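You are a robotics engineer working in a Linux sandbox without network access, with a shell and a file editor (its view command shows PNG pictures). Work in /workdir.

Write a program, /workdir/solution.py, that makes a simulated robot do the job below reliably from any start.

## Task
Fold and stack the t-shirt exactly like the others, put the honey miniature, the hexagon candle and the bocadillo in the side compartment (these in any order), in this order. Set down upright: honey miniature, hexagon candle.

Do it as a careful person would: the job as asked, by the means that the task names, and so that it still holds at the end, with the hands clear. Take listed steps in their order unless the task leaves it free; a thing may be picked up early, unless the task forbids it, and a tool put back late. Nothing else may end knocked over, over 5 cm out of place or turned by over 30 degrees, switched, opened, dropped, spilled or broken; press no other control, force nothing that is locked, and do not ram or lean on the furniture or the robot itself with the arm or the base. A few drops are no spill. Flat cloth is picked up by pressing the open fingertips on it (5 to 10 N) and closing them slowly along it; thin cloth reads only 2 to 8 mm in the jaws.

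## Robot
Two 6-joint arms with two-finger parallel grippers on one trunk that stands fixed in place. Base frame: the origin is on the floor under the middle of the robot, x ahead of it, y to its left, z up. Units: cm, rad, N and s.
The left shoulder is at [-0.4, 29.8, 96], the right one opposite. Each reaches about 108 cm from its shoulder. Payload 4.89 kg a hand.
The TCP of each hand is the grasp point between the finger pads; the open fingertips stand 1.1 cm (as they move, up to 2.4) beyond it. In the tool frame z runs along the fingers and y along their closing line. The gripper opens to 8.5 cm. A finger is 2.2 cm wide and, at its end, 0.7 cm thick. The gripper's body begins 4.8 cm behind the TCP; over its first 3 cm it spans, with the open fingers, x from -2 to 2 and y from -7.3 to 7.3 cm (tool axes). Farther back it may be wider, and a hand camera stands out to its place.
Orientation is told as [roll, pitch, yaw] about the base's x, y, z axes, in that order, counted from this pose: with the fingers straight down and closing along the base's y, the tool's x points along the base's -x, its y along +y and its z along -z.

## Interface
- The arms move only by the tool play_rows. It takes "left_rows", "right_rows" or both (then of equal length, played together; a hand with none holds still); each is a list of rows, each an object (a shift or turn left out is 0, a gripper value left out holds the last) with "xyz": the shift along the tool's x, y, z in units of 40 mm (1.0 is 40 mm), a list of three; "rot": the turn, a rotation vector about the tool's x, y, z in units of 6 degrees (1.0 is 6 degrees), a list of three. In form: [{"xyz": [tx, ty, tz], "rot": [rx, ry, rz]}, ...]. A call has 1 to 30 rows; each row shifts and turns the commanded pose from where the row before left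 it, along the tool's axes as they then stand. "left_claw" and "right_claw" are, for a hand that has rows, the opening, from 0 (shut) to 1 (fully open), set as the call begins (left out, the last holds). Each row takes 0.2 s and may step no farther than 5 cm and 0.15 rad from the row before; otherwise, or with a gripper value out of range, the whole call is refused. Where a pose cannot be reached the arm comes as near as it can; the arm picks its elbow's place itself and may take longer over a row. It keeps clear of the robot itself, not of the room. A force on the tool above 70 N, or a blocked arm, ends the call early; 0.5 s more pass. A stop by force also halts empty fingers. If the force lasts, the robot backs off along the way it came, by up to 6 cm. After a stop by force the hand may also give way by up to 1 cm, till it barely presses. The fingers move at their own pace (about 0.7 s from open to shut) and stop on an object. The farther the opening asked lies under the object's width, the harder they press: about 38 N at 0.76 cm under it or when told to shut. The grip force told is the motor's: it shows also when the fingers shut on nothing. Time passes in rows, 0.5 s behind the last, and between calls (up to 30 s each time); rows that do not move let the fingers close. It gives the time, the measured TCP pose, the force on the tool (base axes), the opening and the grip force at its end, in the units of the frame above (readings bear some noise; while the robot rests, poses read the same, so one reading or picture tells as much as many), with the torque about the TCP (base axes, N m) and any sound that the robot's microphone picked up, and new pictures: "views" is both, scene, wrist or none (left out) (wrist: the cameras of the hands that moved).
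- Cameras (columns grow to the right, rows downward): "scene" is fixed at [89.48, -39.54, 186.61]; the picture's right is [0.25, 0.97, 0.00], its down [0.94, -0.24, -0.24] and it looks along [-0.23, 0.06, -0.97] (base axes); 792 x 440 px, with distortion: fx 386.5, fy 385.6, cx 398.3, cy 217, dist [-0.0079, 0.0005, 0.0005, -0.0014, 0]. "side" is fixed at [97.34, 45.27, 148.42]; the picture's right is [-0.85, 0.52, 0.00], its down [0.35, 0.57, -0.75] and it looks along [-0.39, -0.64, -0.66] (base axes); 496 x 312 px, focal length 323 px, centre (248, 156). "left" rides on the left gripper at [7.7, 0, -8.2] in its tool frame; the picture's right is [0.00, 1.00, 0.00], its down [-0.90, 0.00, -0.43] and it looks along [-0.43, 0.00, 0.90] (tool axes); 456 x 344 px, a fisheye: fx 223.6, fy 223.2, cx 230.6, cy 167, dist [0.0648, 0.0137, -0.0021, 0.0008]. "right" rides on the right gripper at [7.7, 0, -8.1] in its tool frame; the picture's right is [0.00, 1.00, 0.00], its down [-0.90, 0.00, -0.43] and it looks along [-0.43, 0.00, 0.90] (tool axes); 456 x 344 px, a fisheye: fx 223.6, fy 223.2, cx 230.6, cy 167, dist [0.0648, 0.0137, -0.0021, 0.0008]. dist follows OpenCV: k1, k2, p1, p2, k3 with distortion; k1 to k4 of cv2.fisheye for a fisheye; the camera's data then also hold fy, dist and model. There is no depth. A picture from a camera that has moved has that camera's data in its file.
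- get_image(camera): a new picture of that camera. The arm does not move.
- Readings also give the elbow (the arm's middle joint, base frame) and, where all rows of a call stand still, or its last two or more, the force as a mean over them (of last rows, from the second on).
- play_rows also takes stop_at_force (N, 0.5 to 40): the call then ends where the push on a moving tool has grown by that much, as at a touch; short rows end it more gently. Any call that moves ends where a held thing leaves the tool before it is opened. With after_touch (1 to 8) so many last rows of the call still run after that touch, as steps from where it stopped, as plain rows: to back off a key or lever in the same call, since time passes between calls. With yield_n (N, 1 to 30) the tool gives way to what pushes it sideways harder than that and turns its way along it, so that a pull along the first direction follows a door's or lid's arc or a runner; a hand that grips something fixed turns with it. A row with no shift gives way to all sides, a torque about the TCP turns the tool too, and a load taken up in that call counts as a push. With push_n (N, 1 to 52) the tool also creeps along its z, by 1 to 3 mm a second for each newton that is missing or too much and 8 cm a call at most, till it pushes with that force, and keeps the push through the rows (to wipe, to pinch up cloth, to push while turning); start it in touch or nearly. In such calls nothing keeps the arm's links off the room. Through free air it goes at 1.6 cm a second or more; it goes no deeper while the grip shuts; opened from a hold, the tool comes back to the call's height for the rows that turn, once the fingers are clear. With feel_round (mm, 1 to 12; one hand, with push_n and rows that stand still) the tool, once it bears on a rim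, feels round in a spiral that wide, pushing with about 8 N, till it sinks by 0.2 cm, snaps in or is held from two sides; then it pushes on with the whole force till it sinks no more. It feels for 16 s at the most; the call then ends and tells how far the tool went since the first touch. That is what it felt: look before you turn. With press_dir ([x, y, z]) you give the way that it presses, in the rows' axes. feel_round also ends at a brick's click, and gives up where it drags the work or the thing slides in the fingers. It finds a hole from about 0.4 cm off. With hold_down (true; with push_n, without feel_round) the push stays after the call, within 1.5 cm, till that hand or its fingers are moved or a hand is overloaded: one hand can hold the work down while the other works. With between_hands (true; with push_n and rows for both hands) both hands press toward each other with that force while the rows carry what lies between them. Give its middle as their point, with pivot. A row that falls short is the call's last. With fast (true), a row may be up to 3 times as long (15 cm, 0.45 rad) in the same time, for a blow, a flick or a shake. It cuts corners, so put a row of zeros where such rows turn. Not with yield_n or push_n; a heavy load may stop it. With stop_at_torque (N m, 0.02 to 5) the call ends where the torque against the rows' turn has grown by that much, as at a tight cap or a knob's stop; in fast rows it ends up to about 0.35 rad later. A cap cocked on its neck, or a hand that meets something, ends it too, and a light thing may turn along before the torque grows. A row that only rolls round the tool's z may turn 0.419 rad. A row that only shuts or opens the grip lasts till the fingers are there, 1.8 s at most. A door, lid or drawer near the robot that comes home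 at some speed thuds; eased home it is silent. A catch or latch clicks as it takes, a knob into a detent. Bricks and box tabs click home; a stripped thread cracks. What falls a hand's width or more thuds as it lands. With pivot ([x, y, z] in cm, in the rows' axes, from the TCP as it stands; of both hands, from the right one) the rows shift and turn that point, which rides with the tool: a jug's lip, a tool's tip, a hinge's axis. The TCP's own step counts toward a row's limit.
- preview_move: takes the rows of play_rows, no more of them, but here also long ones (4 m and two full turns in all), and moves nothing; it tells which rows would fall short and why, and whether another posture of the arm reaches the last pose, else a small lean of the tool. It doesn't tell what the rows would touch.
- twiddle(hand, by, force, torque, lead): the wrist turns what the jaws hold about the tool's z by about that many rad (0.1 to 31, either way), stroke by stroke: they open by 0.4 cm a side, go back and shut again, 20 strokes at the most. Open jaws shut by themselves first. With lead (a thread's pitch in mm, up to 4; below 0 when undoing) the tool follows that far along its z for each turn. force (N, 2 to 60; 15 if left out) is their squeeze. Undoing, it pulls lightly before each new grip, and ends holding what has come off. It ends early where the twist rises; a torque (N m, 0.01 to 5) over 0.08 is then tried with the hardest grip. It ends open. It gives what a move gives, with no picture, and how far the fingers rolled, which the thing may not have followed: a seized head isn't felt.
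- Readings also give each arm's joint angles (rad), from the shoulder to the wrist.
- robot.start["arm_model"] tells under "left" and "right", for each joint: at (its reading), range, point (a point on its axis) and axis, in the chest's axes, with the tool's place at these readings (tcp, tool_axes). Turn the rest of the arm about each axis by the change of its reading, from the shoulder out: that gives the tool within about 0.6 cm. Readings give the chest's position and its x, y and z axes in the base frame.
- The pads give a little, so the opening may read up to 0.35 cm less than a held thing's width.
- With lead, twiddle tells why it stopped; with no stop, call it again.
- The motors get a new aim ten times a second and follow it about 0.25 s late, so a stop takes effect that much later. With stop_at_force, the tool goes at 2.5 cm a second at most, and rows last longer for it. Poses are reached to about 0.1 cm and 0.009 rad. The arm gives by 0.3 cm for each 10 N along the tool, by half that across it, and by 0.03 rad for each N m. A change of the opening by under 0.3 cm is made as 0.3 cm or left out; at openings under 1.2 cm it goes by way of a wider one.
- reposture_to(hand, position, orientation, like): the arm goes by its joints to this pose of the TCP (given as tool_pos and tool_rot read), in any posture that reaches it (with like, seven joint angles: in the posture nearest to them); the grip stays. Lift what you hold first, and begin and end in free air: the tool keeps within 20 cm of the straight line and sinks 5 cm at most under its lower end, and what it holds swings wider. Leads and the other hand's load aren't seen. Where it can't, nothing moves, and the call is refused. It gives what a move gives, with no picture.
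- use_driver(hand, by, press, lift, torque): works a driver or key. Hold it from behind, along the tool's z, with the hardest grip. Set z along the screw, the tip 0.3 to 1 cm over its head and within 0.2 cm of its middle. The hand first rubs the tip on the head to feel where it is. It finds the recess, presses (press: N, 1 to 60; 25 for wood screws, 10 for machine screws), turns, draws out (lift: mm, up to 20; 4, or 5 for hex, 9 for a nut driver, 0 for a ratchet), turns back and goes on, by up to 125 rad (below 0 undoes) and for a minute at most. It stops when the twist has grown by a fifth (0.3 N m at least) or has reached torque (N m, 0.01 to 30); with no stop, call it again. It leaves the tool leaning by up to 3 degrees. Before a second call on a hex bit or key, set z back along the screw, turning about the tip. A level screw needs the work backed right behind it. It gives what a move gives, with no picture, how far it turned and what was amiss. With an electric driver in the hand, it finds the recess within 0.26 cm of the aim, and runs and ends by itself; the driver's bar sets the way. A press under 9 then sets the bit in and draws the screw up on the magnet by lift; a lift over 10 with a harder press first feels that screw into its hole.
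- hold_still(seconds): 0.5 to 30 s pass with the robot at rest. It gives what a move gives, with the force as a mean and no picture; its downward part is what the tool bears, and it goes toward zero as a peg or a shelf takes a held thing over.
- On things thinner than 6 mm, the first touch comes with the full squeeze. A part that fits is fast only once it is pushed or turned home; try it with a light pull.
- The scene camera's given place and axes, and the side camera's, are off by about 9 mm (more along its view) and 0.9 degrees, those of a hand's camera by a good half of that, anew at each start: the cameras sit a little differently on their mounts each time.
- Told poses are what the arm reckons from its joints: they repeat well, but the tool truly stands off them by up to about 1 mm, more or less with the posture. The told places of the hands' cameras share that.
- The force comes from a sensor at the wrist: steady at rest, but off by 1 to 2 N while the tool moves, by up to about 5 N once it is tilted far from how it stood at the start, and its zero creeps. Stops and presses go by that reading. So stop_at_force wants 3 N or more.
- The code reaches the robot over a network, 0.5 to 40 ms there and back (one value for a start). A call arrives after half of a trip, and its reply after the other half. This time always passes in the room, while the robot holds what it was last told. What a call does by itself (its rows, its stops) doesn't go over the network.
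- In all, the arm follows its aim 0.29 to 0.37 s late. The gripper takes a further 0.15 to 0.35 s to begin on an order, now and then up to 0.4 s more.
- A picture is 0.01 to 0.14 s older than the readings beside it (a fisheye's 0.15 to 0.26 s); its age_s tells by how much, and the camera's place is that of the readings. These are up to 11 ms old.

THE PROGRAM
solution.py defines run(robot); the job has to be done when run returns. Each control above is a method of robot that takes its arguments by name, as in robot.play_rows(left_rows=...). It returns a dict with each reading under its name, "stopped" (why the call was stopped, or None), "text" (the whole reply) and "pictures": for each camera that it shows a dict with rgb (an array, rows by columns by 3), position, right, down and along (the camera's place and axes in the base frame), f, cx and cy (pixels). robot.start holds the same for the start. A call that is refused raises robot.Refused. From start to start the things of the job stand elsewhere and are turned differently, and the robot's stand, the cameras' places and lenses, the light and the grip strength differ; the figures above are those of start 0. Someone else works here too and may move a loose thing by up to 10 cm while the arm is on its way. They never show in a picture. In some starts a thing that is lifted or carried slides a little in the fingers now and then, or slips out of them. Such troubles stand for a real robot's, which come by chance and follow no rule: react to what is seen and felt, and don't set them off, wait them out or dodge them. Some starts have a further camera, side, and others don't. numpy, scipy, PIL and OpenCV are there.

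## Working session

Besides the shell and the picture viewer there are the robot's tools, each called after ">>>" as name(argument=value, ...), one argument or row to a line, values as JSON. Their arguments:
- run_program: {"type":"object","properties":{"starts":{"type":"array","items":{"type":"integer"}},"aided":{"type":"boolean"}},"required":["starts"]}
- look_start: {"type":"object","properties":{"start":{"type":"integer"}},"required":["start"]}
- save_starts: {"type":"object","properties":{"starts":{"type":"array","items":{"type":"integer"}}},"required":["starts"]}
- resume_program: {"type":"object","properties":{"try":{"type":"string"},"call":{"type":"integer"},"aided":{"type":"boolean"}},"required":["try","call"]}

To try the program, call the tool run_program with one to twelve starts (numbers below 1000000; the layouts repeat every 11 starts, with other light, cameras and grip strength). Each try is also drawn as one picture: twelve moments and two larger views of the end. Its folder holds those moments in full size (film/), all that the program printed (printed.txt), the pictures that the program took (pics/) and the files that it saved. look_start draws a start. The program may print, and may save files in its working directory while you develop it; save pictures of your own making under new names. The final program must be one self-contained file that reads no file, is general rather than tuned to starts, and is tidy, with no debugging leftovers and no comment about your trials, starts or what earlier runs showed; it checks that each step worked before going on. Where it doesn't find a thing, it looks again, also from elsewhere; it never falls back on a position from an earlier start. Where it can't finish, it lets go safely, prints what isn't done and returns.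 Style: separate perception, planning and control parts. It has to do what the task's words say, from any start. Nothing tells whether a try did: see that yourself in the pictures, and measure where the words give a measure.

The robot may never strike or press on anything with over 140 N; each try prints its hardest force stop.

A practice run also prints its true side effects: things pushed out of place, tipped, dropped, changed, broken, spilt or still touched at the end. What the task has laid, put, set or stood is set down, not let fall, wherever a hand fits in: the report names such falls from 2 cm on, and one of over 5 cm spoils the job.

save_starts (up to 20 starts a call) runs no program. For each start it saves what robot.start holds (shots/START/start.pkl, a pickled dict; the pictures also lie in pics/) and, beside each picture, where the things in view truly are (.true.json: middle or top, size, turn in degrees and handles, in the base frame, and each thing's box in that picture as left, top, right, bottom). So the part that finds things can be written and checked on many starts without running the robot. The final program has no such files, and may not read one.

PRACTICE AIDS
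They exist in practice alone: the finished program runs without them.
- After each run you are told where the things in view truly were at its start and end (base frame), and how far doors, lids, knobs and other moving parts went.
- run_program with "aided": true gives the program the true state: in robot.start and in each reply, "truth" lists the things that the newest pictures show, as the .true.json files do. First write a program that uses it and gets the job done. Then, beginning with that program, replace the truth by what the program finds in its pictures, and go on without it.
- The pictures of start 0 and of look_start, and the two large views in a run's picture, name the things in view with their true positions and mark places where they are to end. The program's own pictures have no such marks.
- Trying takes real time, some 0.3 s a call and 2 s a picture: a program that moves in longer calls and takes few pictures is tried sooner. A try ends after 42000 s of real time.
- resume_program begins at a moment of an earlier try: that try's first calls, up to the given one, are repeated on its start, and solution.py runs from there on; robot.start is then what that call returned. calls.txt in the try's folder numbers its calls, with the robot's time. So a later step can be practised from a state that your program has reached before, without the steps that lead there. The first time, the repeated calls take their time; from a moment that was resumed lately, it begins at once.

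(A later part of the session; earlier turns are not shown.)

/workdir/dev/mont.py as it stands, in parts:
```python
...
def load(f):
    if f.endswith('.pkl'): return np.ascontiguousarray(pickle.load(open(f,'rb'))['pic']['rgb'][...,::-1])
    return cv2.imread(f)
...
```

```bash
cd /workdir/dev; cat exp12.py
```

```text
from mot import *
from site3 import *
from scipy.ndimage import map_coordinates, binary_fill_holes, distance_transform_edt as edt
FAST = dict(step=11, turn=0.35, smooth=2); EASY = dict(step=7, turn=0.25, smooth=5.5)
def yellow(rgb):
    g = np.log(cv2.GaussianBlur(rgb.astype(np.float32), (0, 0), 0.8) + 12); return 2*g[..., 1] - g[..., 0] - g[..., 2]
def plan(cam, img, F, box, z, res):
    P = F(np.stack(np.meshgrid(np.arange(box[0], box[1], 1/res), np.arange(box[2], box[3], 1/res), indexing='ij'), -1))
    uv = cam.project(np.concatenate([P, np.full(P.shape[:2] + (1,), z)], -1)).astype(np.float32)
    return cv2.remap(img, uv[..., 0], uv[..., 1], cv2.INTER_LINEAR)
def edge(x): return np.interp(np.abs(x), [0, 2.5, 5.1, 7, 10, 15, 20, 24.5], [43.2, 43.25, 44, 42.6, 41.3, 39.1, 35.4, 31.5])
def fit_collar(cam, F, z, at0=(0, 42), sigma=4.):
    """F: expected shirt frame"""
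    box = (-35, 35, 15, 65); res = 5; Y = plan(cam, yellow(cam.rgb), F, box, z, res); t = np.percentile(Y, 90) - .2
    for _ in range(5): t = (np.median(Y[Y > t]) + np.percentile(Y[Y <= t], 70))/2
    m = binary_fill_holes(Y > t)
    sd = (edt(~m) - edt(m))/res; xs = np.r_[np.arange(-13, 22.1, 1.), np.arange(-7, 7.1, .5)]; T = np.c_[xs, edge(xs) - 42]; I = np.c_[xs, edge(xs) - 44][:27:3]
    def cost(q):
        c, s = np.cos(q[:, 2:]), np.sin(q[:, 2:]); at = lambda P: map_coordinates(sd, [(q[:, :1] + c*P[:, 0] - s*P[:, 1] - box[0])*res, (q[:, 1:2] + s*P[:, 0] + c*P[:, 1] - box[2])*res], order=1, mode='nearest')
        return np.minimum(np.abs(at(T)), 1.2).mean(1) + np.clip(at(I) + .5, 0, 3).mean(1) + 0.04*((q[:, 0] - at0[0])**2 + 0.4*(q[:, 1] - at0[1])**2)/sigma**2 + 0.4*q[:, 2]**2
    q = np.stack(np.meshgrid(np.arange(-12, 12.1, .5), np.arange(30, 54, .5), np.arange(-.6, .61, .04)), -1).reshape(-1, 3); q = q[cost(q).argmin()]
    q = q + np.stack(np.meshgrid(*[np.arange(-4, 5)*k for k in (.12, .12, .01)]), -1).reshape(-1, 3); c = cost(q); q = q[c.argmin()]
    o = F(q[:2]); ey = np.array([-np.sin(q[2]), np.cos(q[2])]) @ F.M; G = Frame(o - 42*ey, az(ey)); G.M[0] *= np.sign(G.M[0] @ F.M[0])
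    return G, c.min(), q
def low(P, w): t = np.hypot(*P[4:]); return 1.1*np.sin(t) - retreat(w)*np.cos(t)
def grip(h, xy, z, heading, w, lean=0., play=1.3):
    r = radial(h, xy); best = None
    for dv in np.arange(-play, play + .01, .1):
        yaw = r + wrap(heading + dv - r)
        for t in np.arange(-.6, .61, .1):
            c = dv**2 + 2*(t - lean)**2
            if best and c >= best[0]: continue
            P = pose(xy, z, yaw, t); P[2] += low(P, w); a, b = arm(h, P), arm(h, P + UP*4)
            if min(a[0], b[0]) > 1 and abs(a[1]) < 2.8: best = c, P
    return best[1] if best else reach_pose(h, xy, z, r)
class X(Bot):
    TZ = 74.4
    def both(s, w, n=1): return s.play(left_rows=[{}]*n, right_rows=[{}]*n, left_claw=w/8.5, right_claw=w/8.5)
    def park(s, h): return pose(BASE[h][:2] + 50*hd(0.15*SIDE[h] - (0.35 if h == 'right' else 0)), 112, 0)
    def view(s, tag, c, F, h='right', z=112, **k):
        a = radial(h, c); r = min(np.linalg.norm(c - BASE[h][:2]) - 8, 74); o = OTHER[h]
        s.go({h: pose(BASE[h][:2] + r*hd(a), z, a), o: pose(c + 42*unit(BASE[o][:2] + [30, 20*SIDE[o]] - c), 105, radial(o, c), .3)}, left_claw=1, right_claw=1, **FAST)
        s.go({h: s.cmd[h]}); return s.pic(h, tag, frame=(F.o, F.a), **k)
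    def pinch2(s, way, w, high=12, need=4., again=None):
        way = dict(way)
        for attempt in range(3):
            claws = {h + '_claw': w/8.5 for h in way}
            if attempt == 0: s.go({h: P + UP*high for h, P in way.items()}, {h: P + UP*2 for h, P in way.items()}, **claws, **FAST)
            else: s.go({h: s.cmd[h] + UP*2 for h in way}); s.go({h: P + UP*2 for h, P in way.items()}, {'n': 3}, **claws)
            f0 = {h: s.force(h)[2] for h in way}; s.go(way)
            for i in range(4):
                f = {h: s.force(h)[2] - f0[h] for h in way}; s.say('   press', *[f'{h[0]} {s.at(h)[2] - low(s.cmd[h], w):.2f} {f[h]:.1f}' for h in way])
                if min(f.values()) > need - 1: break
                s.go({h: s.cmd[h] - UP*np.clip((need + 2 - f[h])*.05, 0, .3) for h in way})
            s.play(**{h + '_rows': [{}] for h in way}, **{h + '_claw': 0 for h in way}); s.log('  shut')
            way = {h: P + (again[h] if again else 0) for h, P in way.items() if s.width(h) < .08}
            if not way: return True
        return False
    def stretch(s, most, by=1.2, limit=1.3):
        e = np.r_[unit(s.cmd['left'][:3] - s.cmd['right'][:3]), 0, 0, 0]; f0 = s.force('right') - s.force('left'); n = 0
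        while n < most:
            s.go({h: s.cmd[h] + e*SIDE[h]*by/2 for h in HANDS}); n += by; f = (s.force('right') - s.force('left') - f0) @ e[:3]/2
            s.say('   stretch', round(s.span(), 1), round(f, 2))
            if f > limit: break
    def span(s): return np.linalg.norm(s.cmd['left'][:3] - s.cmd['right'][:3])
    def others(s, tag):
        s.pic('scene', tag)
        if 'side' in s.r.start['pictures']: s.pic('side', tag)
    def where(s, tag, F, z):
        k = s.shirt(); s.say('  ==', tag, *np.c_[F.local(k), k[:, 2] - z], 'top', round(s.truth['yellow t-shirt']['top_z'] - z, 1)); return k

def gifts(b, T, d):
    h = 'right'; comp = b.truth['side compartment']; bc = d['board'].mean(0); b.move('left', pose((35, 62), 112, .3), **FAST)
    def look(tag):
        a = radial(h, bc); b.move(h, pose(bc - 3*hd(a), 102, a), claw=8.5, **FAST); b.go({h: b.cmd[h]}); b.pic(h, tag, frame=(bc - 22*T.M[1], T.a))
    look('gifts'); along = np.radians(b.truth['gift board']['yaw']); cx = T.local(np.array(comp['top']))
    names = sorted(('honey miniature', 'hexagon candle', 'bocadillo'), key=lambda n: -T.local(np.array(b.truth[n]['centre']))[0])
    for name, y in zip(names, (-8.3, 0, 8.3)):
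      for attempt in range(2):
        t = b.truth[name]; b.say(t); c = np.array(t['centre']); H = t['size'][2]; yaw = np.radians(t['yaw']); foot = t['foot_top_z'][0]
        if t['tilt'] > 20: break
        if name[0] == 'b': head, w = yaw, 3.4
        elif name[1] == 'e': head, w = along + wrap(6*(yaw - along))/6, 3.6
        else: head, w = along, 4.2
        r = radial(h, c); head = r + wrap(2*(head - r))/2; up = max(0.4, H - 3.4)
        P = pose(c, foot + up - retreat(w), head); b.move(h, P + UP*12, P + UP*4, P, claw=w + 2.5, **FAST); b.claw(h, w - .45); b.say('   grip', b.width(h), b.last['right_grip_force'])
        xy = T(cx + [0, y]); r = radial(h, xy); Q = pose(xy, 75.1 + up - retreat(w), r + wrap(2*(T.a - r))/2); M = Q + UP*3.9; M[:2] = T(cx + [0, 18]); P[2] = M[2]
        if not b.move(h, P, M, Q + UP*3.9, Q + UP*0.8, step=4, turn=.3, smooth=2):
            b.log('  slip', [h]); b.move(h, b.cmd[h] + UP*10, claw=8.5); look('slip'); continue
        b.move(h, Q - UP*0.6, step=.3, stop_at_force=3); b.say('   down', round(b.at(h)[2] - Q[2], 2))
        b.claw(h, w + 1.2); b.move(h, Q + UP*12, step=8); break
    xy = T(cx); a = radial(h, xy); b.move(h, pose(xy - 3*hd(a), 108, a), claw=8.5, **FAST); b.pic(h, 'end', frame=(T((0, -22)), T.a))

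H = dict(xs=13.5, ws=3, deep=1.7, roll=.1, ul=.9, off=3.5, la=10.2, lean=1., over=3, wa=4.5, hem=9., hd=0, p1=5., p2=-8.6, u0=9, tl=19, air=1.75, uo=1.2)
V = [dict(H), dict(H, hd=1), dict(H, xs=14.5, air=1.57), dict(H, xs=14.5, hd=1), dict(H, xs=15.5, hd=1, air=1.57), dict(H, wa=5.5), dict(H, hd=1, air=1.57), dict(H, xs=15.5, u0=10.5),
     dict(H, hd=1, wa=5.5, u0=10.5), dict(H, u0=7.5, air=1.57), dict(H, xs=14.5, hd=1, wa=3.8, over=4.5), dict(H, hd=1, lean=1.1, over=1.5, hem=8)]
STARTS = [22, 23, 25, 26, 27, 28, 29, 30, 31, 32, 33, 38]

def run(robot, s):
    b = X(robot); v = V[STARTS.index(s)]; b.say(v); TZ = b.TZ; top = 79.2
    d = pickle.load(open('/workdir/dev/layouts.pkl', 'rb'))[s % 11]; F = up_site(d, v['xs'])[0]
    b.others('start'); cen = np.array(b.truth['yellow t-shirt']['centre'][:2]); hp = d['hamper'].mean(0)
    b.view('pile', hp, Frame(hp, 3.93)); pile = b.truth['folded yellow t-shirt']
    T = Frame(pile['centre'], np.radians(pile['yaw']) + np.pi/2)
    if (d['board'].mean(0) - T.o) @ T.M[1] < 0: T = Frame(T.o, T.a + np.pi)
    b.say('pile', T.o, np.degrees(T.a), 'site', F((0, 41)), np.degrees(F.a))
    try: fold(b, v, d, F, T, cen, TZ, top); gifts(b, T, d)
    except Stop as e: b.say('STOP', e); b.both(6); b.go({h: b.cmd[h] + UP*max(0, 105 - b.cmd[h][2]) for h in HANDS})
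    b.log('end')
class Stop(Exception): pass
def flat(v): return np.r_[v, 0, 0, 0, 0]
def fold(b, v, d, F, T, cen, TZ, top):
    TV = Frame(T((0, -22)), T.a); G = Frame(F.o, F.a - PHI)
    S = pose([74, -27], 155, .3, 1.25, radial('right', (74, -27))); aL = radial('left', S)*1.1; h = 'right'
    a = radial(h, cen); b.go({'left': pose(S[:2] - 40*hd(aL), 112, aL, 1.05), h: pose(BASE[h][:2] + 74*hd(a), 112, a)}, **FAST); b.pic(h, 'heap', frame=(cen - 22*hd(a), a)); k = b.shirt()
    A = grip(h, k[3, :2], TZ, radial(h, k[3]), 4, play=.4); b.pinch2({h: A}, 4, 14, 3, {h: np.r_[unit(cen - k[3, :2])*.7, 0, 0, 0, 0]})
    b.move(h, A + UP*20, S - UP*15, S, **EASY); b.log('hung'); z = 106
    for attempt in range(3):
        for da in (.25, -.45):
            P = pose(S[:2] + [2, 0] - 20*hd(aL + da), z, aL + da, 1.05); b.go({'left': P}, {'left': P, 'n': 2}, left_claw=1, **FAST); b.pic('left', 'hang', hand=S); k = b.shirt(); b.say('  hang', *(k - S[:3]))
        off = k[2, :2] - k[1, :2]; a = max(aL + np.arange(-.5, .51, .1), key=lambda a: (off @ hd(a) > 3.5)*3 + abs(off @ hd(a + np.pi/2)) + off @ hd(a) - abs(a - aL))
        P = pose(k[1, :2] + hd(a)*2.2, k[1, 2] + 1.3 + .5*attempt - 2.2*np.cos(v['air']), a, v['air'])
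        b.move('left', P - flat(hd(a)*9) - UP*4.5, P - UP*4, P, claw=8.5, step=5, turn=.3, smooth=2); b.pic('left', 'jaws'); b.say('  jaws', b.shirt()[1] - P[:3]); b.claw('left', 0); b.log('air grasp')
        if b.width('left') > .08: break
        b.move('left', P - UP*4, P - flat(hd(a)*14) - UP*4, claw=8.5)
    else:
        b.move(h, pose(cen, 100, 0, .5), pose(cen, 80, 0, .5), **EASY); raise Stop('air')
    # diagonal
    def hold(h, xy, z, t): a = radial(h, xy) - SIDE[h]*0.5; return pose(xy, z, a, t)
    (R, L) = turned(np.array([(-23, 33), (15, 2)]) + (.4, 1.1), PHI); y1 = (R[1] + L[1])/2; tilt = np.radians(5); c, sn = np.cos(tilt), np.sin(tilt); xm = (R[0] + L[0])/2; drag = 4
    m0 = (b.cmd['left'][:3] + b.cmd['right'][:3])/2; m1 = np.r_[G((xm, y1 + 25 + drag)), 111]; ways = []
    for u, ang in ((.3, -50), (.65, -20), (1, 5)):
        e = np.r_[G.M[0]*np.cos(np.radians(ang)), np.sin(np.radians(ang))]; m = m0 + (m1 - m0)*u
        ways.append({h: hold(h, m + SIDE[h]*e*22.5, (m + SIDE[h]*e*22.5)[2], 1.1 - .2*u) for h in HANDS})
    b.go(*ways, **EASY); b.log('level'); b.stretch(9, 1.5); b.others('diag'); b.where('diag', G, TZ); half = b.span()/2 - .3
    floor = {h: 6.5 if outside(d['hamper'], G(p)) < 7 else 3 for h, p in (('left', L), ('right', R))}
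    two = lambda y, z, t: {h: hold(h, G((xm + SIDE[h]*half*c, y + (R[1] - y1)*-SIDE[h]*(z < 8))), TZ + max(z + SIDE[h]*half*sn, floor[h]), t) for h in HANDS}
    b.go(two(y1 + 25 + drag, 27, .75), two(y1 + 18 + drag, 19, .7), two(y1 + 4, 8.1, .6), two(y1, 3, .55), step=3.5, smooth=2); b.log('laid'); b.both(4)
    b.go({h: b.cmd[h] - np.r_[axes(b.cmd[h])[:, 2]*5, 0, 0, 0] + UP*9 for h in HANDS}, step=8)
    cam = b.view('laid', F((0, 36)), F); k = b.where('laid', F, TZ); q0 = fit_collar(cam, F, 74.8)[2]; F, c, q = fit_collar(cam, F, 74.8, F.local(k[4]) - [0, .7], 1.); b.say('collar', round(c, 2), q[:2], round(q[2], 2), 'free', q0[:2], 'hem0', F.local(k[0]))
    pickle.dump((F.o, F.a), open('fit.pk', 'wb'))
    # shoulders
    w, deep = v['ws'], v['deep']; xs = {}
    for h in HANDS:
        ok = [x for x in v['xs'] + np.array([0, -.5, .5, -1, 1, -1.5, 1.5, -2, -2.5, -3]) if outside(d['hamper'], F((SIDE[h]*x, edge(x) - deep))) > 2.8 and np.linalg.norm(F((SIDE[h]*x, edge(x))) - BASE[h][:2]) < 103]
        if not ok: raise Stop('hamper')
        xs[h] = ok[0]
    ye = {h: float(edge(xs[h])) for h in HANDS}; Lh = np.mean(list(ye.values())) - deep + .8
    way = {h: grip(h, F((SIDE[h]*xs[h], ye[h] - deep + w/2)), TZ + .05, az(-SIDE[h]*F.M[0]), w, .1) for h in HANDS}; dev = {h: wrap(way[h][3] - az(-SIDE[h]*F.M[0])) for h in HANDS}; b.say('way', xs, *[way[h][3:] for h in HANDS], 'dev', *dev.values())
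    for h in HANDS: way[h][4:] -= F.M[1]*v['roll']; way[h][2] += v['roll']*w/2
    if not b.pinch2(way, w, again={h: np.r_[-F.M[1]*.4, 0, 0, 0, 0] for h in HANDS}) or max(b.width(h) for h in HANDS) > .9: raise Stop('shoulders')
    half = (xs['left'] + xs['right'])/2; x0 = v['off'] - v['la']; xm = x0 + (xs['left'] - xs['right'])/2; dy = {h: ye[h] - deep + .8 - Lh for h in HANDS}
    def sh(y, z, lean=0.):
        out = {}
        for h in HANDS:
            xy = T((xm + SIDE[h]*half, y + dy[h]*(z < 6))); r = radial(h, xy); yaw = r + wrap(az(-SIDE[h]*T.M[0]) + dev[h]*.7 - r)
            out[h] = np.r_[xy, top + z + dy[h]*(z >= 6), yaw, -SIDE[h]*T.M[0]*(.25 + max(0, z - 15)/100) - T.M[1]*lean]
        return out
    ul = v['ul']; y0 = v['hem'] + 5*v['hd']
    b.go({h: b.cmd[h] + UP*24 + flat(-F.M[1]*10) for h in HANDS}, {h: b.cmd[h] + UP*42 + flat(-F.M[1]*10) for h in HANDS}, sh(y0 - 7.5, Lh + 8), sh(y0, Lh + 4.5), **EASY); b.log('over pile')
    b.stretch(3, 1., .9); half = b.span()/2 - .2
    b.others('sh'); k = b.where('sh', T, top)
    fold_y = (10.7 + v['hem'] - 41)/2; up = Lh - (v['hem'] - fold_y) - .8; yend = 10.7 - (44 - Lh) + .6
    b.go(sh(y0, Lh + .5), *[sh(v['hem'] - 17, Lh - 9.2)]*v['hd'], sh(fold_y - v['uo'], up), step=3.2, smooth=1.5); b.others('u'); b.where('u', T, top)
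    b.go(sh(fold_y + up*.5, up*.68, ul*.5), sh(yend - 2, 4, ul), sh(yend, 1.6 + max(ul - .6, 0), ul), step=2.6, turn=.2, smooth=1.5); b.log('half laid'); b.others('v'); b.both(2.5)
    b.go({h: b.cmd[h] + np.r_[T.M[1]*3*ul, 2, 0, 0, 0] for h in HANDS}, {h: b.cmd[h] + np.r_[T.M[1]*4*ul, 12, 0, 0, 0] for h in HANDS}, step=6)
    def outline(): b.say(*[T.local(np.array(c)) for c in b.truth['yellow t-shirt']['corners']], [round(c[2] - top, 1) for c in b.truth['yellow t-shirt']['corners']], b.truth['yellow t-shirt'].get('lies_open'))
    b.view('half', T((x0, 0)), TV); b.where('half', T, top); outline()
    # line A
    w, lean = v['wa'], v['lean']; ys = {'right': v['p1'], 'left': v['p2']}
    way = {h: grip(h, T((v['off'], ys[h])), top + .2, T.a + (h == 'right')*np.pi, w, .4, .3) for h in HANDS}
    if not b.pinch2(way, w, need=5, again={h: np.r_[SIDE[h]*T.M[1]*.7, 0, 0, 0, 0] for h in HANDS}): raise Stop('line')
    def za(u, z, lean=0.): return {h: np.r_[T((u, ys[h])), top + z, way[h][3], way[h][4:]*(1 - lean*.5) - T.M[0]*lean] for h in HANDS}
    tl = v['tl'] - (w - 4.5)/2; hang = 33.4 - (w - 4.5)/2
    b.go(za(v['off'] - 3, 12), za(v['u0'] - 3, hang + 1.5), za(v['u0'], hang + 1.5), step=4.5, smooth=4); b.log('line A'); s0 = b.span(); b.stretch(2.4, .8, 1.); ys = {h: ys[h] - SIDE[h]*(b.span() - s0 - .3)/2 for h in HANDS}; b.others('a'); b.where('a', T, top)
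    b.go(za(v['u0'], hang - 1), za(-9.45 - v['over'], tl, .2*lean), step=3.2, smooth=1.5); b.others('z'); b.where('z', T, top)
    uend = 10.2 - w/2*min(1, np.sin(lean)*1.15)
    b.go(za(-9.45 + tl*.48, tl*.7, lean*.6), za(uend - 2, 4.6, lean), za(uend, 2.2, lean), step=2.6, turn=.2, smooth=1.5); b.log('z laid'); b.say(*[b.cmd[h][3:] for h in HANDS]); b.others('y'); b.both(2.2)
    b.go({h: b.cmd[h] - np.r_[axes(b.cmd[h])[:, 2]*4, 0, 0, 0] for h in HANDS}, {h: b.cmd[h] - np.r_[axes(b.cmd[h])[:, 2]*5, 0, 0, 0] + UP*10 for h in HANDS}, step=5)
    b.view('done', T.o, TV); b.where('done', T, top); outline(); b.others('done')
    for x in (7.3, -7):
        pat = {h: grip(h, T((x, y)), top + 1.1, T.a + (h == 'right')*np.pi, 0, .4, .3) for h, y in (('right', 6), ('left', -8.5))}
        b.go({h: P + UP*7 for h, P in pat.items()}, left_claw=3/8.5, right_claw=3/8.5, **FAST); b.go(pat, step=3); b.log('pat'); b.go({h: P + UP*7 for h, P in pat.items()}); b.pic('scene'); b.where('pat', T, top)
    b.view('done2', T.o, TV); b.where('done2', T, top); outline(); b.others('done2')
    a = radial('left', T.o); b.move('left', pose(T.o - 22*hd(a), 92, a, .85), **FAST); b.go({'left': b.cmd['left']}); b.pic('left', 'oblique'); b.move('left', b.cmd['left'] + UP*20, **FAST)
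```

```bash
cd /workdir/dev; cat fake.py build.py data.py; cat ../solution.py; cat site2.py; cat t22.py t28.py t29.py; cat exp.py
```

```text
"""kinematic stand-in robot to catch errors before a slow run"""
import pickle, json, sys, os, numpy as np
from mot import *
class Refused(Exception): pass
class Fake:
    Refused = Refused
    def __init__(s, n):
        s.start = pickle.load(open(f'/workdir/shots/{n}/start.pkl', 'rb')); s.st = dict(s.start)
        s.start['truth'] = s.truth = [t for c in ('scene', 'side') for t in json.load(open(f'/workdir/shots/{n}/pics/000_{c}.true.json'))['things']]
        s.P = {h: (np.array(s.st[h+'_tool_pos']), Rot.from_euler('xyz', s.st[h+'_tool_rot']).as_matrix() @ R0) for h in HANDS}
    def reply(s):
        for h in HANDS: s.st[h+'_tool_pos'] = s.P[h][0]; s.st[h+'_tool_rot'] = Rot.from_matrix(s.P[h][1] @ R0).as_euler('xyz')
        return dict(s.st, truth=s.truth)
    def play_rows(s, **k):
        s.st['text'] = ''; s.st['stopped'] = None; m = 3 if k.get('fast') else 1
        for h in HANDS:
            if h+'_claw' in k: s.st[h+'_width'] = max(0.2, k[h+'_claw']*8.5); assert 0 <= k[h+'_claw'] <= 1
            rows = k.get(h+'_rows', []); assert len(rows) <= 30
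            for r in rows:
                p, R = s.P[h]; d = np.array(r.get('xyz', [0, 0, 0]))*4; w = np.array(r.get('rot', [0, 0, 0]))*np.radians(6)
                assert np.linalg.norm(d) <= 5*m and np.linalg.norm(w) <= .15*m, (d, w)
                s.P[h] = p + R @ d, R @ Rot.from_rotvec(w).as_matrix()
                P = from_tcp(s.P[h][0], Rot.from_matrix(s.P[h][1] @ R0).as_euler('xyz'), 0); a = arm(h, P)
                if a[0] < 0 or abs(a[1]) > 3 or a[2] < 83: print('   REACH', h, P, np.round(a, 1).tolist())
                if 'stop_at_force' in k and P[2] <= 74.5: s.st['stopped'] = 'force'; break
        s.st['clock'] += 0.5 + 0.2*max(len(k.get(h+'_rows', [])) for h in HANDS)
        return s.reply()
    def get_image(s, camera): return s.reply()
#!/usr/bin/env python3
import glob
src=''.join(open(f).read() for f in sorted(glob.glob('/workdir/dev/src/*.py'))).rstrip()+'\n'
open('/workdir/dev/main.py','w').write(src)
import glob, pickle, os, re, cv2, numpy as np
from mont import grid, label
np.set_printoptions(precision=2, suppress=True, linewidth=200)
S13=(44,45,134,47,48,49,50,51,52,53,54,145)
def load(run,s,tag):
    return [pickle.load(open(f,'rb')) for f in sorted(glob.glob(f'/workdir/runs/{run}_start{s}/[0-9]*.pkl')) if re.fullmatch(tag,re.sub(r'^\d+','',os.path.basename(f)[:-4]))]
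def truth(ds,name):
    for d in ds:
        for t in d.get('truth') or []:
            if t['name']==name and not (name.startswith('folded') and t['centre'][2]<77): return t
def show(f,lo,hi): return cv2.applyColorMap(np.clip((f.T[::-1]-lo)/(hi-lo)*255,0,255).astype(np.uint8),cv2.COLORMAP_TURBO)
def rgbplan(cam,frame,box,z,cell):
    g=np.stack(np.meshgrid(np.arange(box[0],box[1],cell),np.arange(box[2],box[3],cell),indexing='ij'),-1)
    uv=cam.project(np.dstack([frame(g),np.full(g.shape[:2],z)])).astype(np.float32)
    im=np.ascontiguousarray(cv2.remap(cam.rgb,uv[...,0],uv[...,1],cv2.INTER_CUBIC).transpose(1,0,2)[::-1,:,::-1])
    px=lambda p: np.round(np.stack([(frame.local(p)[...,0]-box[0])/cell, g.shape[1]-1-(frame.local(p)[...,1]-box[2])/cell],-1)).astype(np.int32)
    return im,px
def save(ims,cols,name='a'): cv2.imwrite(f'/workdir/v/{name}.png',grid(ims,cols))
import sys, os, re
sys.path.insert(0, '/workdir/dev')
def run(robot):
    import exp
    m = re.search(r'start(\d+)', os.getcwd())
    exp.run(robot, int(m.group(1)) if m else 0)
from site_ import *
from scipy.ndimage import map_coordinates
def turned(p, phi):
    """shirt coordinates -> hanging coordinates (y along gravity)"""
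    return np.asarray(p, float) @ np.array([[np.cos(phi), np.sin(phi)], [-np.sin(phi), np.cos(phi)]])
def diag_site(d, tilt=5):
    phi = np.radians(38.7 - tilt); T = lambda *p: [tuple(turned(q, phi)) for q in p]
    (R, L), pin = T((-23, 33), (15, 2)), T((-12, 39), (12, 39))
    bare = T((-14, 38), (14, 38), (-5, 44), (5, 44), (-11, 42), (11, 42), (-11, 34), (11, 34), (0, 38))
    cloth = T((-24, 32), (24, 31), (20, 35), (-20, 35), (16, 22), (15, 2), (5, 9), (-5, 17), (-15, 25))
    G = np.stack(np.meshgrid(np.arange(0, 160, 1.), np.arange(-130, 130, 1.), indexing='ij'), -1)
    field = {k: outside(d[k], G) for k in ('table', 'hamper', 'board')}; best = []
    for face in (1, -1):
        X, Y, A = np.meshgrid(np.arange(25, 105, 1.5), np.arange(-80, 60, 1.5), np.radians(np.arange(-75, 76, 5) + 90 + 90*face), indexing='ij')
        c = np.stack([X, Y], -1).reshape(-1, 2); A = A.ravel(); keep = (outside(d['table'], c) < 0) & (outside(d['hamper'], c) > 0); c, A = c[keep], A[keep]
        ey = np.c_[np.cos(A), np.sin(A)]; ex = np.c_[ey[:, 1], -ey[:, 0]]*face; pv = T((0, 41))[0]
        W = lambda p: c + (p[0] - pv[0])*ex + (p[1] - pv[1])*ey
        at = lambda k, p: map_coordinates(field[k], (W(p) + [0, 130]).T, order=1, mode='nearest')
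        m = [np.minimum(-at('table', p) - 1, at('hamper', p) - 1.5) for p in bare] + [at('board', p) - 3 for p in bare + cloth] + [3 - at('table', p) for p in cloth]
        m += [r - np.linalg.norm(W(p) - BASE[h][:2], axis=1) for h, p, r in [('right', R, 103), ('right', (R[0], R[1] + 26), 107), ('left', (L[0], R[1] + 26), 107), ('left', L, 103), ('right', pin[0], 100), ('left', pin[1], 100)]]
        m += [np.linalg.norm(W(p) - BASE[h][:2], axis=1) - 38 for h, p in [('right', R), ('right', (R[0], R[1] + 26)), ('left', (L[0], R[1] + 26)), ('left', L)]]
        m = np.array(m); cost = np.exp(-np.clip(m, -30, 30)/2.).sum(0); i = cost.argmin()
        F = Frame(W((0, 0))[i], A[i]); F.M[0] *= face; F.face = face; best.append((cost[i], F, m[:, i].min(), int(m[:, i].argmin())))
    return best
if __name__ == '__main__':
    import cv2; from mont import *
    ims = []
    for L, d in pickle.load(open('layouts.pkl', 'rb')).items():
        f = lambda p: (np.array(p)[..., :2] - d['o']) @ d['A'].T; g = lambda p: np.round(np.stack([(f(p)[..., 0] + 12)*3.2, (90 - f(p)[..., 1])*3.2], -1)).astype(int)
        im = np.full((310, 440, 3), 255, np.uint8); cv2.polylines(im, [g(d['table'])], True, (0, 0, 0), 2)
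        for k in ('hamper', 'board'): cv2.fillPoly(im, [g(d[k])], (60, 100, 160))
        for h, c in (('left', (0, 160, 0)), ('right', (200, 0, 0))): cv2.circle(im, tuple(g(BASE[h])), int(103*3.2), c, 1)
        txt = f'{L}:'
        for (c, F, m, i), col in zip(diag_site(d), ((0, 0, 255), (255, 0, 255))):
            P = turned([[15, 2], [16, 25], [21, 25], [24.5, 32], [15, 40], [5, 44], [0, 42.5], [-5, 44], [-15, 40], [-24.5, 32]], np.radians(33.7)); cv2.polylines(im, [g(F(P))], True, col, 2)
            txt += f' {m:.1f}/{np.degrees(F.a):.0f}/c{i}/{c:.2f}'
        ims.append(label(im, txt))
    cv2.imwrite('../v/a.png', grid(ims, 4))
from main import *; from data import *; import time
LAY=pickle.load(open('layouts.pkl','rb')); ims=[]; CAL={}
for s in S13:
    sv=load('013',s,'survey.*'); al=load('013',s,'.*'); t=truth(al,'folded yellow t-shirt'); t0=time.time()
    each=[spot_pile([Camera(d['pic'])]) for d in sv]; p=spot_pile([Camera(d['pic']) for d in sv]); t1=time.time()
    cal=load('013',s,'(pile|cal).*'); err,logo=calibrate([d['pic'] for d in cal],np.r_[p,79.15]); CAL[s]=err; t2=time.time()
    cam=Camera(cal[0]['pic'],err); T,mis=fit_pile(cam,logo); H,con=fit_hamper(cam,[T.moved(4.7),T.moved(-4.7,0,np.pi)]); con2=fit_hamper(cam,[T.moved(-4.7,0,np.pi)])[1]; t3=time.time()
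    th=truth(al,'gift hamper'); tc=truth(al,'side compartment')
    print(s,[e is not None for e in each],'rough',p-logo[:2],'err',err[:3]*57.3,err[3:],'z %.2f'%logo[2],'pile',T.local(np.array(t['centre'])) if t else None,t and round(wrap(np.degrees(T.angle)-t['yaw']-90,180),1),'%.2f'%mis,'ham',th and H.local(np.array(th['centre'])),H.local(np.array(tc['top'])),round(wrap(np.degrees(H.angle)-tc['yaw']-90,180),1),'%.3f %.3f'%(con,con2),'t %.1f %.1f %.1f'%(t1-t0,t2-t1,t3-t2))
    tab=find_table([Camera(d['pic']) for d in sv+cal],logo); im,px=rgbplan(Camera(sv[0]['pic']),Frame((0,0),0),(-95,125,10,150),74.5,.5)
    cv2.polylines(im,[px(LAY[s%11]['table'])],True,(255,0,0),1); cv2.polylines(im,[px(tab)],True,(0,255,0),1); cv2.polylines(im,[px(H(rectangle(18,14))),px(T(folded_outline()))],True,(0,255,255),1); ims.append(label(im,str(s)))
save(ims,4); pickle.dump(CAL,open('cal13.pkl','wb'))
from main import *; from data import *; import time, main
CAL=pickle.load(open('cal13.pkl','rb')); W={}
for s in S13:
    sv=load('013',s,'survey.*'); al=load('013',s,'.*'); cal=load('013',s,'(pile|cal).*'); err=CAL[s]; t=truth(al,'folded yellow t-shirt')
    logo=logo_point(Camera(cal[0]['pic'],err),t['centre'],79.15); T=fit_pile(Camera(cal[0]['pic'],err),logo)[0]; cams=[Camera(d['pic']) for d in sv]+[Camera(d['pic'],err) for d in cal]; tab=find_table(cams,logo)
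    names=('honey miniature', 'hexagon candle', 'bocadillo'); G=np.array([truth(al,n)['centre'][:2] for n in names]); t0=time.time()
    heap=spot_loose_cloth(cams,tab,T); out=f"{s} heap {heap-truth(al,'yellow t-shirt')['centre'][:2]} |"
    for c in cams[:4]+[Camera(d['pic'],err) for d in load('013',s,'board.*')]:
        g=spot_gifts(c,tab,T); e=[np.linalg.norm(G-p,axis=1).min() for _,p in g]; out+=f' {sum(x<4 for x in e)}+{sum(x>=4 for x in e)}'
    out+=' |'
    for n,d in zip(names,load('013',s,'gift.*')):
        t=truth(al,n); cam=Camera(d['pic'],err); g=fit_gift(cam,-1 if n[0]=='b' else 1,np.array(t['centre'][:2])+[1,-1.5],75.3)
        K=main.GIFT_KINDS; main.GIFT_KINDS=[k for k in K if k.name!=n]; o=fit_gift(cam,1,t['centre'],75.3) if n[0]!='b' else None; main.GIFT_KINDS=K
        out+=f" {g.kind.name[:3]} {distance(g.place,t['centre']):.2f} {np.degrees(wrap(g.angle-np.radians(t['yaw']),g.kind.symmetry or .001)):.0f}d s{g.score:.2f}/{o.score if o else 0:.2f}"
    print(out,'t%.1f'%(time.time()-t0)); W[s]=dict(table=tab,pile=(T.origin,T.angle),gifts=G)
pickle.dump(W,open('world13.pkl','wb'))
for s in (22,23,25,26,27,28,29,30,31,32,33,38):
    ds=load('012',s,'hang.*')[:2]; t0=time.time(); cl=hanging_cloth([Camera(d['pic']) for d in ds],ds[0]['hand']); k=np.array(truth(ds[1:],'yellow t-shirt')['own_corners']); out=f'{s} tip {lowest_point(cl)-k[1]} vol {len(cl)*.064:.0f} t{time.time()-t0:.1f}'
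    for d in load('012',s,'laid_right'):
        t=truth(load('012',s,'pile.*'),'folded yellow t-shirt'); t0=time.time(); F,m,up=fit_collar(Camera(d['pic']),Frame(*d['frame']),Frame(t['centre'],np.radians(t['yaw']+90)))
        out+=f" collar {m:.2f} {up} neck {F.local(np.array(truth([d],'yellow t-shirt')['neck']))} {F.angle-d['frame'][1]:.2f} t{time.time()-t0:.1f}"
    for d in load('012',s,'done2_right'):
        T=Frame(*d['frame']).moved(y=22); out+=' judge %.1f %.1f'%judge_fold(Camera(d['pic']),T,79.2)
    print(out)
from main import *; from data import *; import time, main
CAL=pickle.load(open('cal13.pkl','rb')); W=pickle.load(open('world13.pkl','rb')); ims=[]
for s in (45,47,48,53,54,44):
    w=W[s]
    for d in load('013',s,'board.*'):
        cam=Camera(d['pic'],CAL[s]); F=Frame(w['gifts'].mean(0),0); box=(-22,22,-18,18); im,px=rgbplan(cam,F,box,78.5,.14)
        for sg,p in spot_gifts(cam,w['table'],Frame(*w['pile'])): cv2.circle(im,tuple(px(p)),5,(255,0,0) if sg>0 else (0,255,0),2)
        ims+=[label(im,str(s)),show(PlanView(cam,F,box,78.5,.14).yellowness,-.9,.9)]
save(ims,6)
from exp12 import *
def over(h, xy, z, turn=0., off=0., side=0.):
    """camera `off` short of being straight above xy"""
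    a = radial(h, xy) + turn
    return pose(np.asarray(xy[:2]) + (7.7 - off)*hd(a) + side*hd(a + np.pi/2), z, a)
def run(robot, s):
    b = X(robot); d = pickle.load(open('/workdir/dev/layouts.pkl', 'rb'))[s % 11]
    def shot(h, P, tag): b.move(h, P, claw=8.5, **FAST); b.go({h: b.cmd[h]}); b.pic(h, tag)
    b.go({h: pose((44, SIDE[h]*42), 128, -SIDE[h]*.2) for h in HANDS}, **FAST); b.go({h: b.cmd[h] for h in HANDS})
    for c in ('scene', 'left', 'right'): b.pic(c, 'survey')
    hp = d['hamper'].mean(0); h = 'left' if s % 11 == 2 else 'right'; b.move(OTHER[h], pose((35, -SIDE[h]*62), 112, 0), **FAST)
    shot(h, over(h, hp, 112, 0, 16), 'pile'); c = np.array(b.truth['folded yellow t-shirt']['centre'][:2])
    for z, turn, off, side in ((100, 1.5, 10, 8), (112, 2.7, 14, 0), (92, 0, 6, -10), (112, -1.5, 14, -10), (98, -2.7, 8, 0)): shot(h, over(h, c, z, turn, off, side), 'cal')
    bc = d['board'].mean(0); shot(h, over(h, bc, 105, 0, 6), 'board')
    for n in ('honey miniature', 'hexagon candle', 'bocadillo'): shot(h, over(h, b.truth[n]['centre'], 93, 0, 3), 'gift')
    shot(h, over(h, bc, 100, 0, -4), 'board')
    if h == 'left': b.move(h, pose((35, 62), 112, 0), **FAST)
    h = 'right'; c = b.truth['yellow t-shirt']['centre']; shot(h, over(h, c, 108, 0, 14), 'heap'); shot(h, over(h, b.shirt()[3], 92, 0, 8), 'tip'); b.log('end')
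```

```bash
cd /workdir/dev; cat site_.py geo.py mont.py sheet.py raw.py; python -c "
import pickle,numpy as np
np.set_printoptions(precision=1,suppress=True,linewidth=200)
L=pickle.load(open('layouts.pkl','rb'))
for k,d in L.items(): print(k,{a:(np.round(b.mean(0),1).tolist() if a in('hamper','board') else None) for a,b in d.items() if a in ('hamper','board')}, list(d.keys()))
"; python site3.py
```

```text
from mot import *
def outside(poly, p):
    """signed distance of points to a convex polygon, >0 outside"""
    e = np.roll(poly, -1, 0) - poly; L = np.linalg.norm(e, axis=1); t = e/L[:, None]; n = np.c_[t[:, 1], -t[:, 0]]
    n *= np.sign(((poly - poly.mean(0))*n).sum(1))[:, None]
    d = p @ n.T - (poly*n).sum(1); s = p @ t.T - (poly*t).sum(1); far = np.hypot(d, s - np.clip(s, 0, L)).min(-1)
    return np.where(d.max(-1) > 0, far, -far)
class Frame:
    """x toward the right of someone at the hem, y from hem to collar"""
    def __init__(s, o, a): s.o = np.array(o[:2], float); s.a = a; s.M = np.array([hd(a - np.pi/2), hd(a)])
    def __call__(s, p): return s.o + np.asarray(p, float) @ s.M
    def local(s, p): return (np.asarray(p)[..., :2] - s.o) @ s.M.T
def both(pts): return [(sg*x, y) for x, y in pts for sg in (1, -1)]
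def search(d, bare, cloth, reach, headings, pivot, over=(), soft=2.0, bias=None):
    from scipy.ndimage import map_coordinates
    G = np.stack(np.meshgrid(np.arange(0, 160, 1.), np.arange(-130, 130, 1.), indexing='ij'), -1)
    field = {k: outside(d[k], G) for k in ('table', 'hamper', 'board')}
    X, Y, A = np.meshgrid(np.arange(25, 105, 1.5), np.arange(-80, 60, 1.5), np.radians(headings), indexing='ij')
    c = np.stack([X, Y], -1).reshape(-1, 2); A = A.ravel(); keep = (outside(d['table'], c) < 0) & (outside(d['hamper'], c) > 0); c, A = c[keep], A[keep]
    ey = np.c_[np.cos(A), np.sin(A)]; ex = np.c_[ey[:, 1], -ey[:, 0]]
    W = lambda p: c + (p[0] - pivot[0])*ex + (p[1] - pivot[1])*ey
    at = lambda k, p: map_coordinates(field[k], (W(p) + [0, 130]).T, order=1, mode='nearest')
    m = [np.minimum(-at('table', p) - 1, at('hamper', p) - 1.5) for p in bare] + [at('board', p) - 3 for p in list(bare) + list(cloth)] + [4 - at('table', p) for p in cloth]
    m += [at('board', p) for p in over] + [r - np.linalg.norm(W(p) - BASE[h][:2], axis=1) for h, p, r in reach]
    m = np.array(m); cost = np.exp(-np.clip(m, -30, 30)/soft).sum(0); i = cost.argmin()
    return Frame(W((0, 0))[i], A[i]), m[:, i].min(), int(m[:, i].argmin())
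def collar_site(d, headings=np.arange(120, 281, 5)):
    R = [(h, (SIDE[h]*x, y), r) for h in HANDS for x, y, r in [(22, 16, 106), (22, 42, 105), (22, 33, 103.5), (13.5, 39, 101)]]
    return search(d, both([(15, 40), (6, 44), (0, 45), (14, 36), (7, 37)]), both([(24, 32), (21, 25), (16, 15), (8, 15), (16, 22), (8, 25), (20, 38)]), R, headings, (0, 40), both([(23, 42)]))
def half_site(d, sg):
    R = [(h, (SIDE[h]*x, y), r) for h in HANDS for x, y, r in [(13.5, 40, 103), (13.5, 21, 105)]] + [('left', (sg*9.5, 23), 101), ('right', (sg*9.5, 41), 101)]
    return search(d, [(sg*x, y) for x in (6, 13) for y in (20, 28, 36, 44)], both([(24, 32), (21, 24), (16, 21), (16, 44), (8, 44), (8, 21), (0, 44), (20, 38)]), R, np.arange(170, 281, 5), (sg*9.5, 32))
if __name__ == '__main__':
    import cv2; from mont import *
    ims = []
    for L, d in pickle.load(open('layouts.pkl', 'rb')).items():
        f = lambda p: (np.array(p)[..., :2] - d['o']) @ d['A'].T; g = lambda p: np.round(np.stack([(f(p)[..., 0] + 12)*3.2, (90 - f(p)[..., 1])*3.2], -1)).astype(int)
        im = np.full((310, 440, 3), 255, np.uint8); cv2.polylines(im, [g(d['table'])], True, (0, 0, 0), 2)
        for k in ('hamper', 'board'): cv2.fillPoly(im, [g(d[k])], (60, 100, 160))
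        for h, c in (('left', (0, 160, 0)), ('right', (200, 0, 0))): cv2.circle(im, tuple(g(BASE[h])), int(103*3.2), c, 1)
        txt = f'{L}:'
        for (F, m, i), y0, col in ((collar_site(d), 15, (0, 0, 255)), (half_site(d, 1), 21.5, (0, 200, 200)), (half_site(d, -1), 21.5, (255, 0, 255))):
            half = np.array([[15.5, y0], [16, 25], [21, 25], [24.5, 32], [15, 40], [6, 44], [0, 42]]); cv2.polylines(im, [g(F(np.vstack([half, half[::-1]*[-1, 1]])))], True, col, 2)
            txt += f' {m:.1f}/{np.degrees(F.a):.0f}/c{i}'
        ims.append(label(im, txt))
    cv2.imwrite('../v/a.png', grid(ims, 4))
import numpy as np, cv2
from scipy.spatial.transform import Rotation as Rot

class Cam:
    def __init__(s, p):
        s.rgb = p.get('rgb'); s.pos = np.array(p['position'], float)
        s.R = np.array([p['right'], p['down'], p['along']], float)
        s.fx = p['f']; s.fy = p.get('fy', p['f']); s.cx = p['cx']; s.cy = p['cy']
        s.model = p.get('model', 'pin'); s.dist = np.array(p.get('dist', [0]*5), float)
    def project(s, P):
        P = np.asarray(P, float)
        q = (P - s.pos) @ s.R.T
        if s.model == 'fisheye':
            r = np.hypot(q[..., 0], q[..., 1]) + 1e-9
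            t = np.arctan2(r, q[..., 2]); k = s.dist; t2 = t*t
            td = t*(1 + t2*(k[0] + t2*(k[1] + t2*(k[2] + t2*k[3]))))
            x, y = q[..., 0]/r*td, q[..., 1]/r*td
        else:
            z = np.maximum(q[..., 2], 1e-3)
            x, y = q[..., 0]/z, q[..., 1]/z
            k1, k2, p1, p2, k3 = s.dist; r2 = np.minimum(x*x + y*y, 4)
            g = 1 + r2*(k1 + r2*(k2 + r2*k3))
            x, y = x*g + 2*p1*x*y + p2*(r2 + 2*x*x), y*g + p1*(r2 + 2*y*y) + 2*p2*x*y
        return np.stack([s.fx*x + s.cx, s.fy*y + s.cy], -1)
    def rays(s, uv):
        uv = np.asarray(uv, float)
        x = (uv[..., 0] - s.cx)/s.fx; y = (uv[..., 1] - s.cy)/s.fy
        if s.model == 'fisheye':
            td = np.hypot(x, y) + 1e-9; t = td.copy(); k = s.dist
            for _ in range(8):
                t2 = t*t
                t = t - (t*(1 + t2*(k[0] + t2*(k[1] + t2*(k[2] + t2*k[3])))) - td)/(1 + t2*(3*k[0] + t2*(5*k[1] + t2*(7*k[2] + 9*t2*k[3]))))
            d = np.stack([x/td*np.sin(t), y/td*np.sin(t), np.cos(t)], -1)
        else:
            k1, k2, p1, p2, k3 = s.dist; a, b = x.copy(), y.copy()
            for _ in range(5):
                r2 = a*a + b*b; g = 1 + r2*(k1 + r2*(k2 + r2*k3))
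                a, b = (x - 2*p1*a*b - p2*(r2 + 2*a*a))/g, (y - p1*(r2 + 2*b*b) - 2*p2*a*b)/g
            d = np.stack([a, b, np.ones_like(a)], -1); d /= np.linalg.norm(d, axis=-1, keepdims=True)
        return d @ s.R
    def on_plane(s, uv, z):
        d = s.rays(uv)
        return s.pos + d*((z - s.pos[2])/d[..., 2])[..., None]

def ortho(cam, x0, x1, y0, y1, z, res):
    """robot at the bottom, +x up, +y left"""
    xs = np.arange(x1, x0, -res); ys = np.arange(y1, y0, -res)
    X, Y = np.meshgrid(xs, ys, indexing='ij')
    uv = cam.project(np.stack([X, Y, np.full_like(X, z)], -1)).astype(np.float32)
    return cv2.remap(cam.rgb, uv[..., 0], uv[..., 1], cv2.INTER_CUBIC)
#!/usr/bin/env python3
"""mont.py out cols height files... (pkl or png)"""
import sys, pickle, cv2, numpy as np, os
def load(f):
    if f.endswith('.pkl'): return np.ascontiguousarray(pickle.load(open(f,'rb'))['pic']['rgb'][...,::-1])
    return cv2.imread(f)
def grid(ims, cols, H=None):
    if H: ims=[cv2.resize(i,(int(i.shape[1]*H/i.shape[0]),H),interpolation=cv2.INTER_CUBIC if H>i.shape[0] else cv2.INTER_AREA) for i in ims]
    h=max(i.shape[0] for i in ims)
    ims=[np.pad(i,((0,h-i.shape[0]),(0,2),(0,0))) for i in ims]
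    rows=[np.hstack(ims[i:i+cols]) for i in range(0,len(ims),cols)]
    w=max(r.shape[1] for r in rows)
    return np.vstack([np.pad(r,((0,2),(0,w-r.shape[1]),(0,0))) for r in rows])
def label(im,t):
    cv2.putText(im,t,(4,14),0,0.5,(0,0,0),3); cv2.putText(im,t,(4,14),0,0.5,(255,255,255),1); return im
if __name__=='__main__':
    out,cols,H=sys.argv[1],int(sys.argv[2]),int(sys.argv[3]); ims=[]
    for f in sys.argv[4:]:
        i=load(f); i=cv2.resize(i,(int(i.shape[1]*H/i.shape[0]),H),interpolation=cv2.INTER_CUBIC if H>i.shape[0] else cv2.INTER_AREA)
        ims.append(label(i,f.split('start')[-1].rsplit('.',1)[0]))
    cv2.imwrite(out,grid(ims,cols))
#!/usr/bin/env python3
"""sheet.py run out px/cm tags(regex) starts... : ortho views in the shirt frame, one row a start"""
import sys, glob, re
from mot import *; from mont import *; from site_ import Frame
def plan_view(d, res, box=(-30, 30, -8, 52), z=75.2):
    F = Frame(*d['frame']); C = Cam(d['pic']); xs = np.arange(box[0], box[1], 1/res); ys = np.arange(box[3], box[2], -1/res)
    P = F(np.stack(np.meshgrid(xs, ys), -1)); uv = C.project(np.concatenate([P, np.full(P.shape[:2] + (1,), z)], -1)).astype(np.float32)
    return np.ascontiguousarray(cv2.remap(C.rgb, uv[..., 0], uv[..., 1], cv2.INTER_CUBIC)[..., ::-1])
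if __name__ == '__main__':
    run, out, res, tags = sys.argv[1], sys.argv[2], float(sys.argv[3]), sys.argv[4]; rows = []
    box = eval(os.environ.get('BOX', '(-30,30,-8,52)'))
    for s in sys.argv[5:]:
        ims = []
        for f in sorted(glob.glob(f'/workdir/runs/{run}_start{s}/[0-9]*.pkl')):
            t = os.path.basename(f)[2:].rsplit('_', 1)[0]; d = pickle.load(open(f, 'rb'))
            if re.fullmatch(tags, t) and 'frame' in d: ims.append(label(plan_view(d, res, box, 80.5 if t in ('done', 'half') else 75.2), f'{s} {t}'))
        if ims: rows.append(grid(ims, 99))
    cv2.imwrite(f'/workdir/v/{out}.png', grid(rows, int(os.environ.get('COLS', 1))))
#!/usr/bin/env python3
"""raw.py out cols scale files..."""
import sys
from mot import *; from mont import *
k=float(sys.argv[3]); ims=[label(cv2.resize(np.ascontiguousarray(pickle.load(open(f,'rb'))['pic']['rgb'][...,::-1]),None,fx=k,fy=k,interpolation=cv2.INTER_CUBIC if k>1 else cv2.INTER_AREA),f.split('start')[-1][:-4]) for f in sys.argv[4:]]
cv2.imwrite(f'/workdir/v/{sys.argv[1]}.png',grid(ims,int(sys.argv[2])))
0 {'hamper': [68.3, 0.4], 'board': [56.7, -28.1]} ['table', 'hamper', 'board', 'A', 'o']
1 {'hamper': [61.1, -9.7], 'board': [51.8, -34.9]} ['table', 'hamper', 'board', 'A', 'o']
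2 {'hamper': [96.7, 57.3], 'board': [74.2, 52.9]} ['table', 'hamper', 'board', 'A', 'o']
3 {'hamper': [57.0, -4.4], 'board': [49.0, -35.2]} ['table', 'hamper', 'board', 'A', 'o']
4 {'hamper': [54.5, -12.8], 'board': [44.1, -37.5]} ['table', 'hamper', 'board', 'A', 'o']
5 {'hamper': [58.3, -10.0], 'board': [43.8, -31.2]} ['table', 'hamper', 'board', 'A', 'o']
6 {'hamper': [62.0, -1.6], 'board': [48.3, -21.2]} ['table', 'hamper', 'board', 'A', 'o']
7 {'hamper': [65.2, -14.4], 'board': [48.6, -36.2]} ['table', 'hamper', 'board', 'A', 'o']
8 {'hamper': [64.0, -17.7], 'board': [35.1, -28.9]} ['table', 'hamper', 'board', 'A', 'o']
9 {'hamper': [62.7, -9.7], 'board': [54.0, -33.4]} ['table', 'hamper', 'board', 'A', 'o']
10 {'hamper': [74.3, -6.2], 'board': [52.8, -30.1]} ['table', 'hamper', 'board', 'A', 'o']
[0.6 0.8]
0 232 [ 80. -38.] [(('ham', (14.5, 39.5)), 4.1), ('board', 4.5), (('reach', (14.5, 39.5)), 5.6)] 0.5
1 232 [ 79. -43.] [(('ham', (14.5, 39.5)), 2.3), (('reach', (14.5, 39.5)), 2.5), ('board', 4.4)] 0.5
2 220 [79. -9.] [(('reach', (np.int64(-23), np.int64(33))), 7.9), (('tab', (14.5, 39.5)), 8.8), (('tab', (-14.5, 39.5)), 10.9)] 0.3
3 228 [ 82. -38.] [(('ham', (14.5, 39.5)), 3.9), (('reach', (14.5, 39.5)), 4.2), (('reach', (np.int64(-23), np.int64(33))), 5.4)] 0.4
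4 228 [ 82. -40.] [(('ham', (14.5, 39.5)), 2.6), (('reach', (14.5, 39.5)), 2.8), (('reach', (np.int64(-23), np.int64(33))), 5.3)] 0.4
5 224 [ 71. -48.] [('board', 2.9), (('reach', (14.5, 39.5)), 3.5), (('ham', (14.5, 39.5)), 3.6)] 0.4
6 228 [ 80. -39.] [(('reach', (14.5, 39.5)), 4.9), (('ham', (14.5, 39.5)), 5.0), ('board', 6.3)] 0.4
7 184 [42. -5.] [(('ham', (-14.5, 39.5)), 3.5), (('tab', (14.5, 39.5)), 4.0), ('board', 4.2)] 0.4
8 220 [ 60. -53.] [('board', 4.5), (('reach', (14.5, 39.5)), 5.3), (('ham', (14.5, 39.5)), 5.6)] 0.4
9 228 [ 84. -41.] [(('ham', (14.5, 39.5)), 0.3), (('reach', (14.5, 39.5)), 0.7), (('reach', (np.int64(-23), np.int64(33))), 3.2)] 0.4
10 212 [49. -9.] [(('ham', (-14.5, 39.5)), 4.2), ('board', 5.3), (('tab', (14.5, 39.5)), 5.6)] 0.4
```

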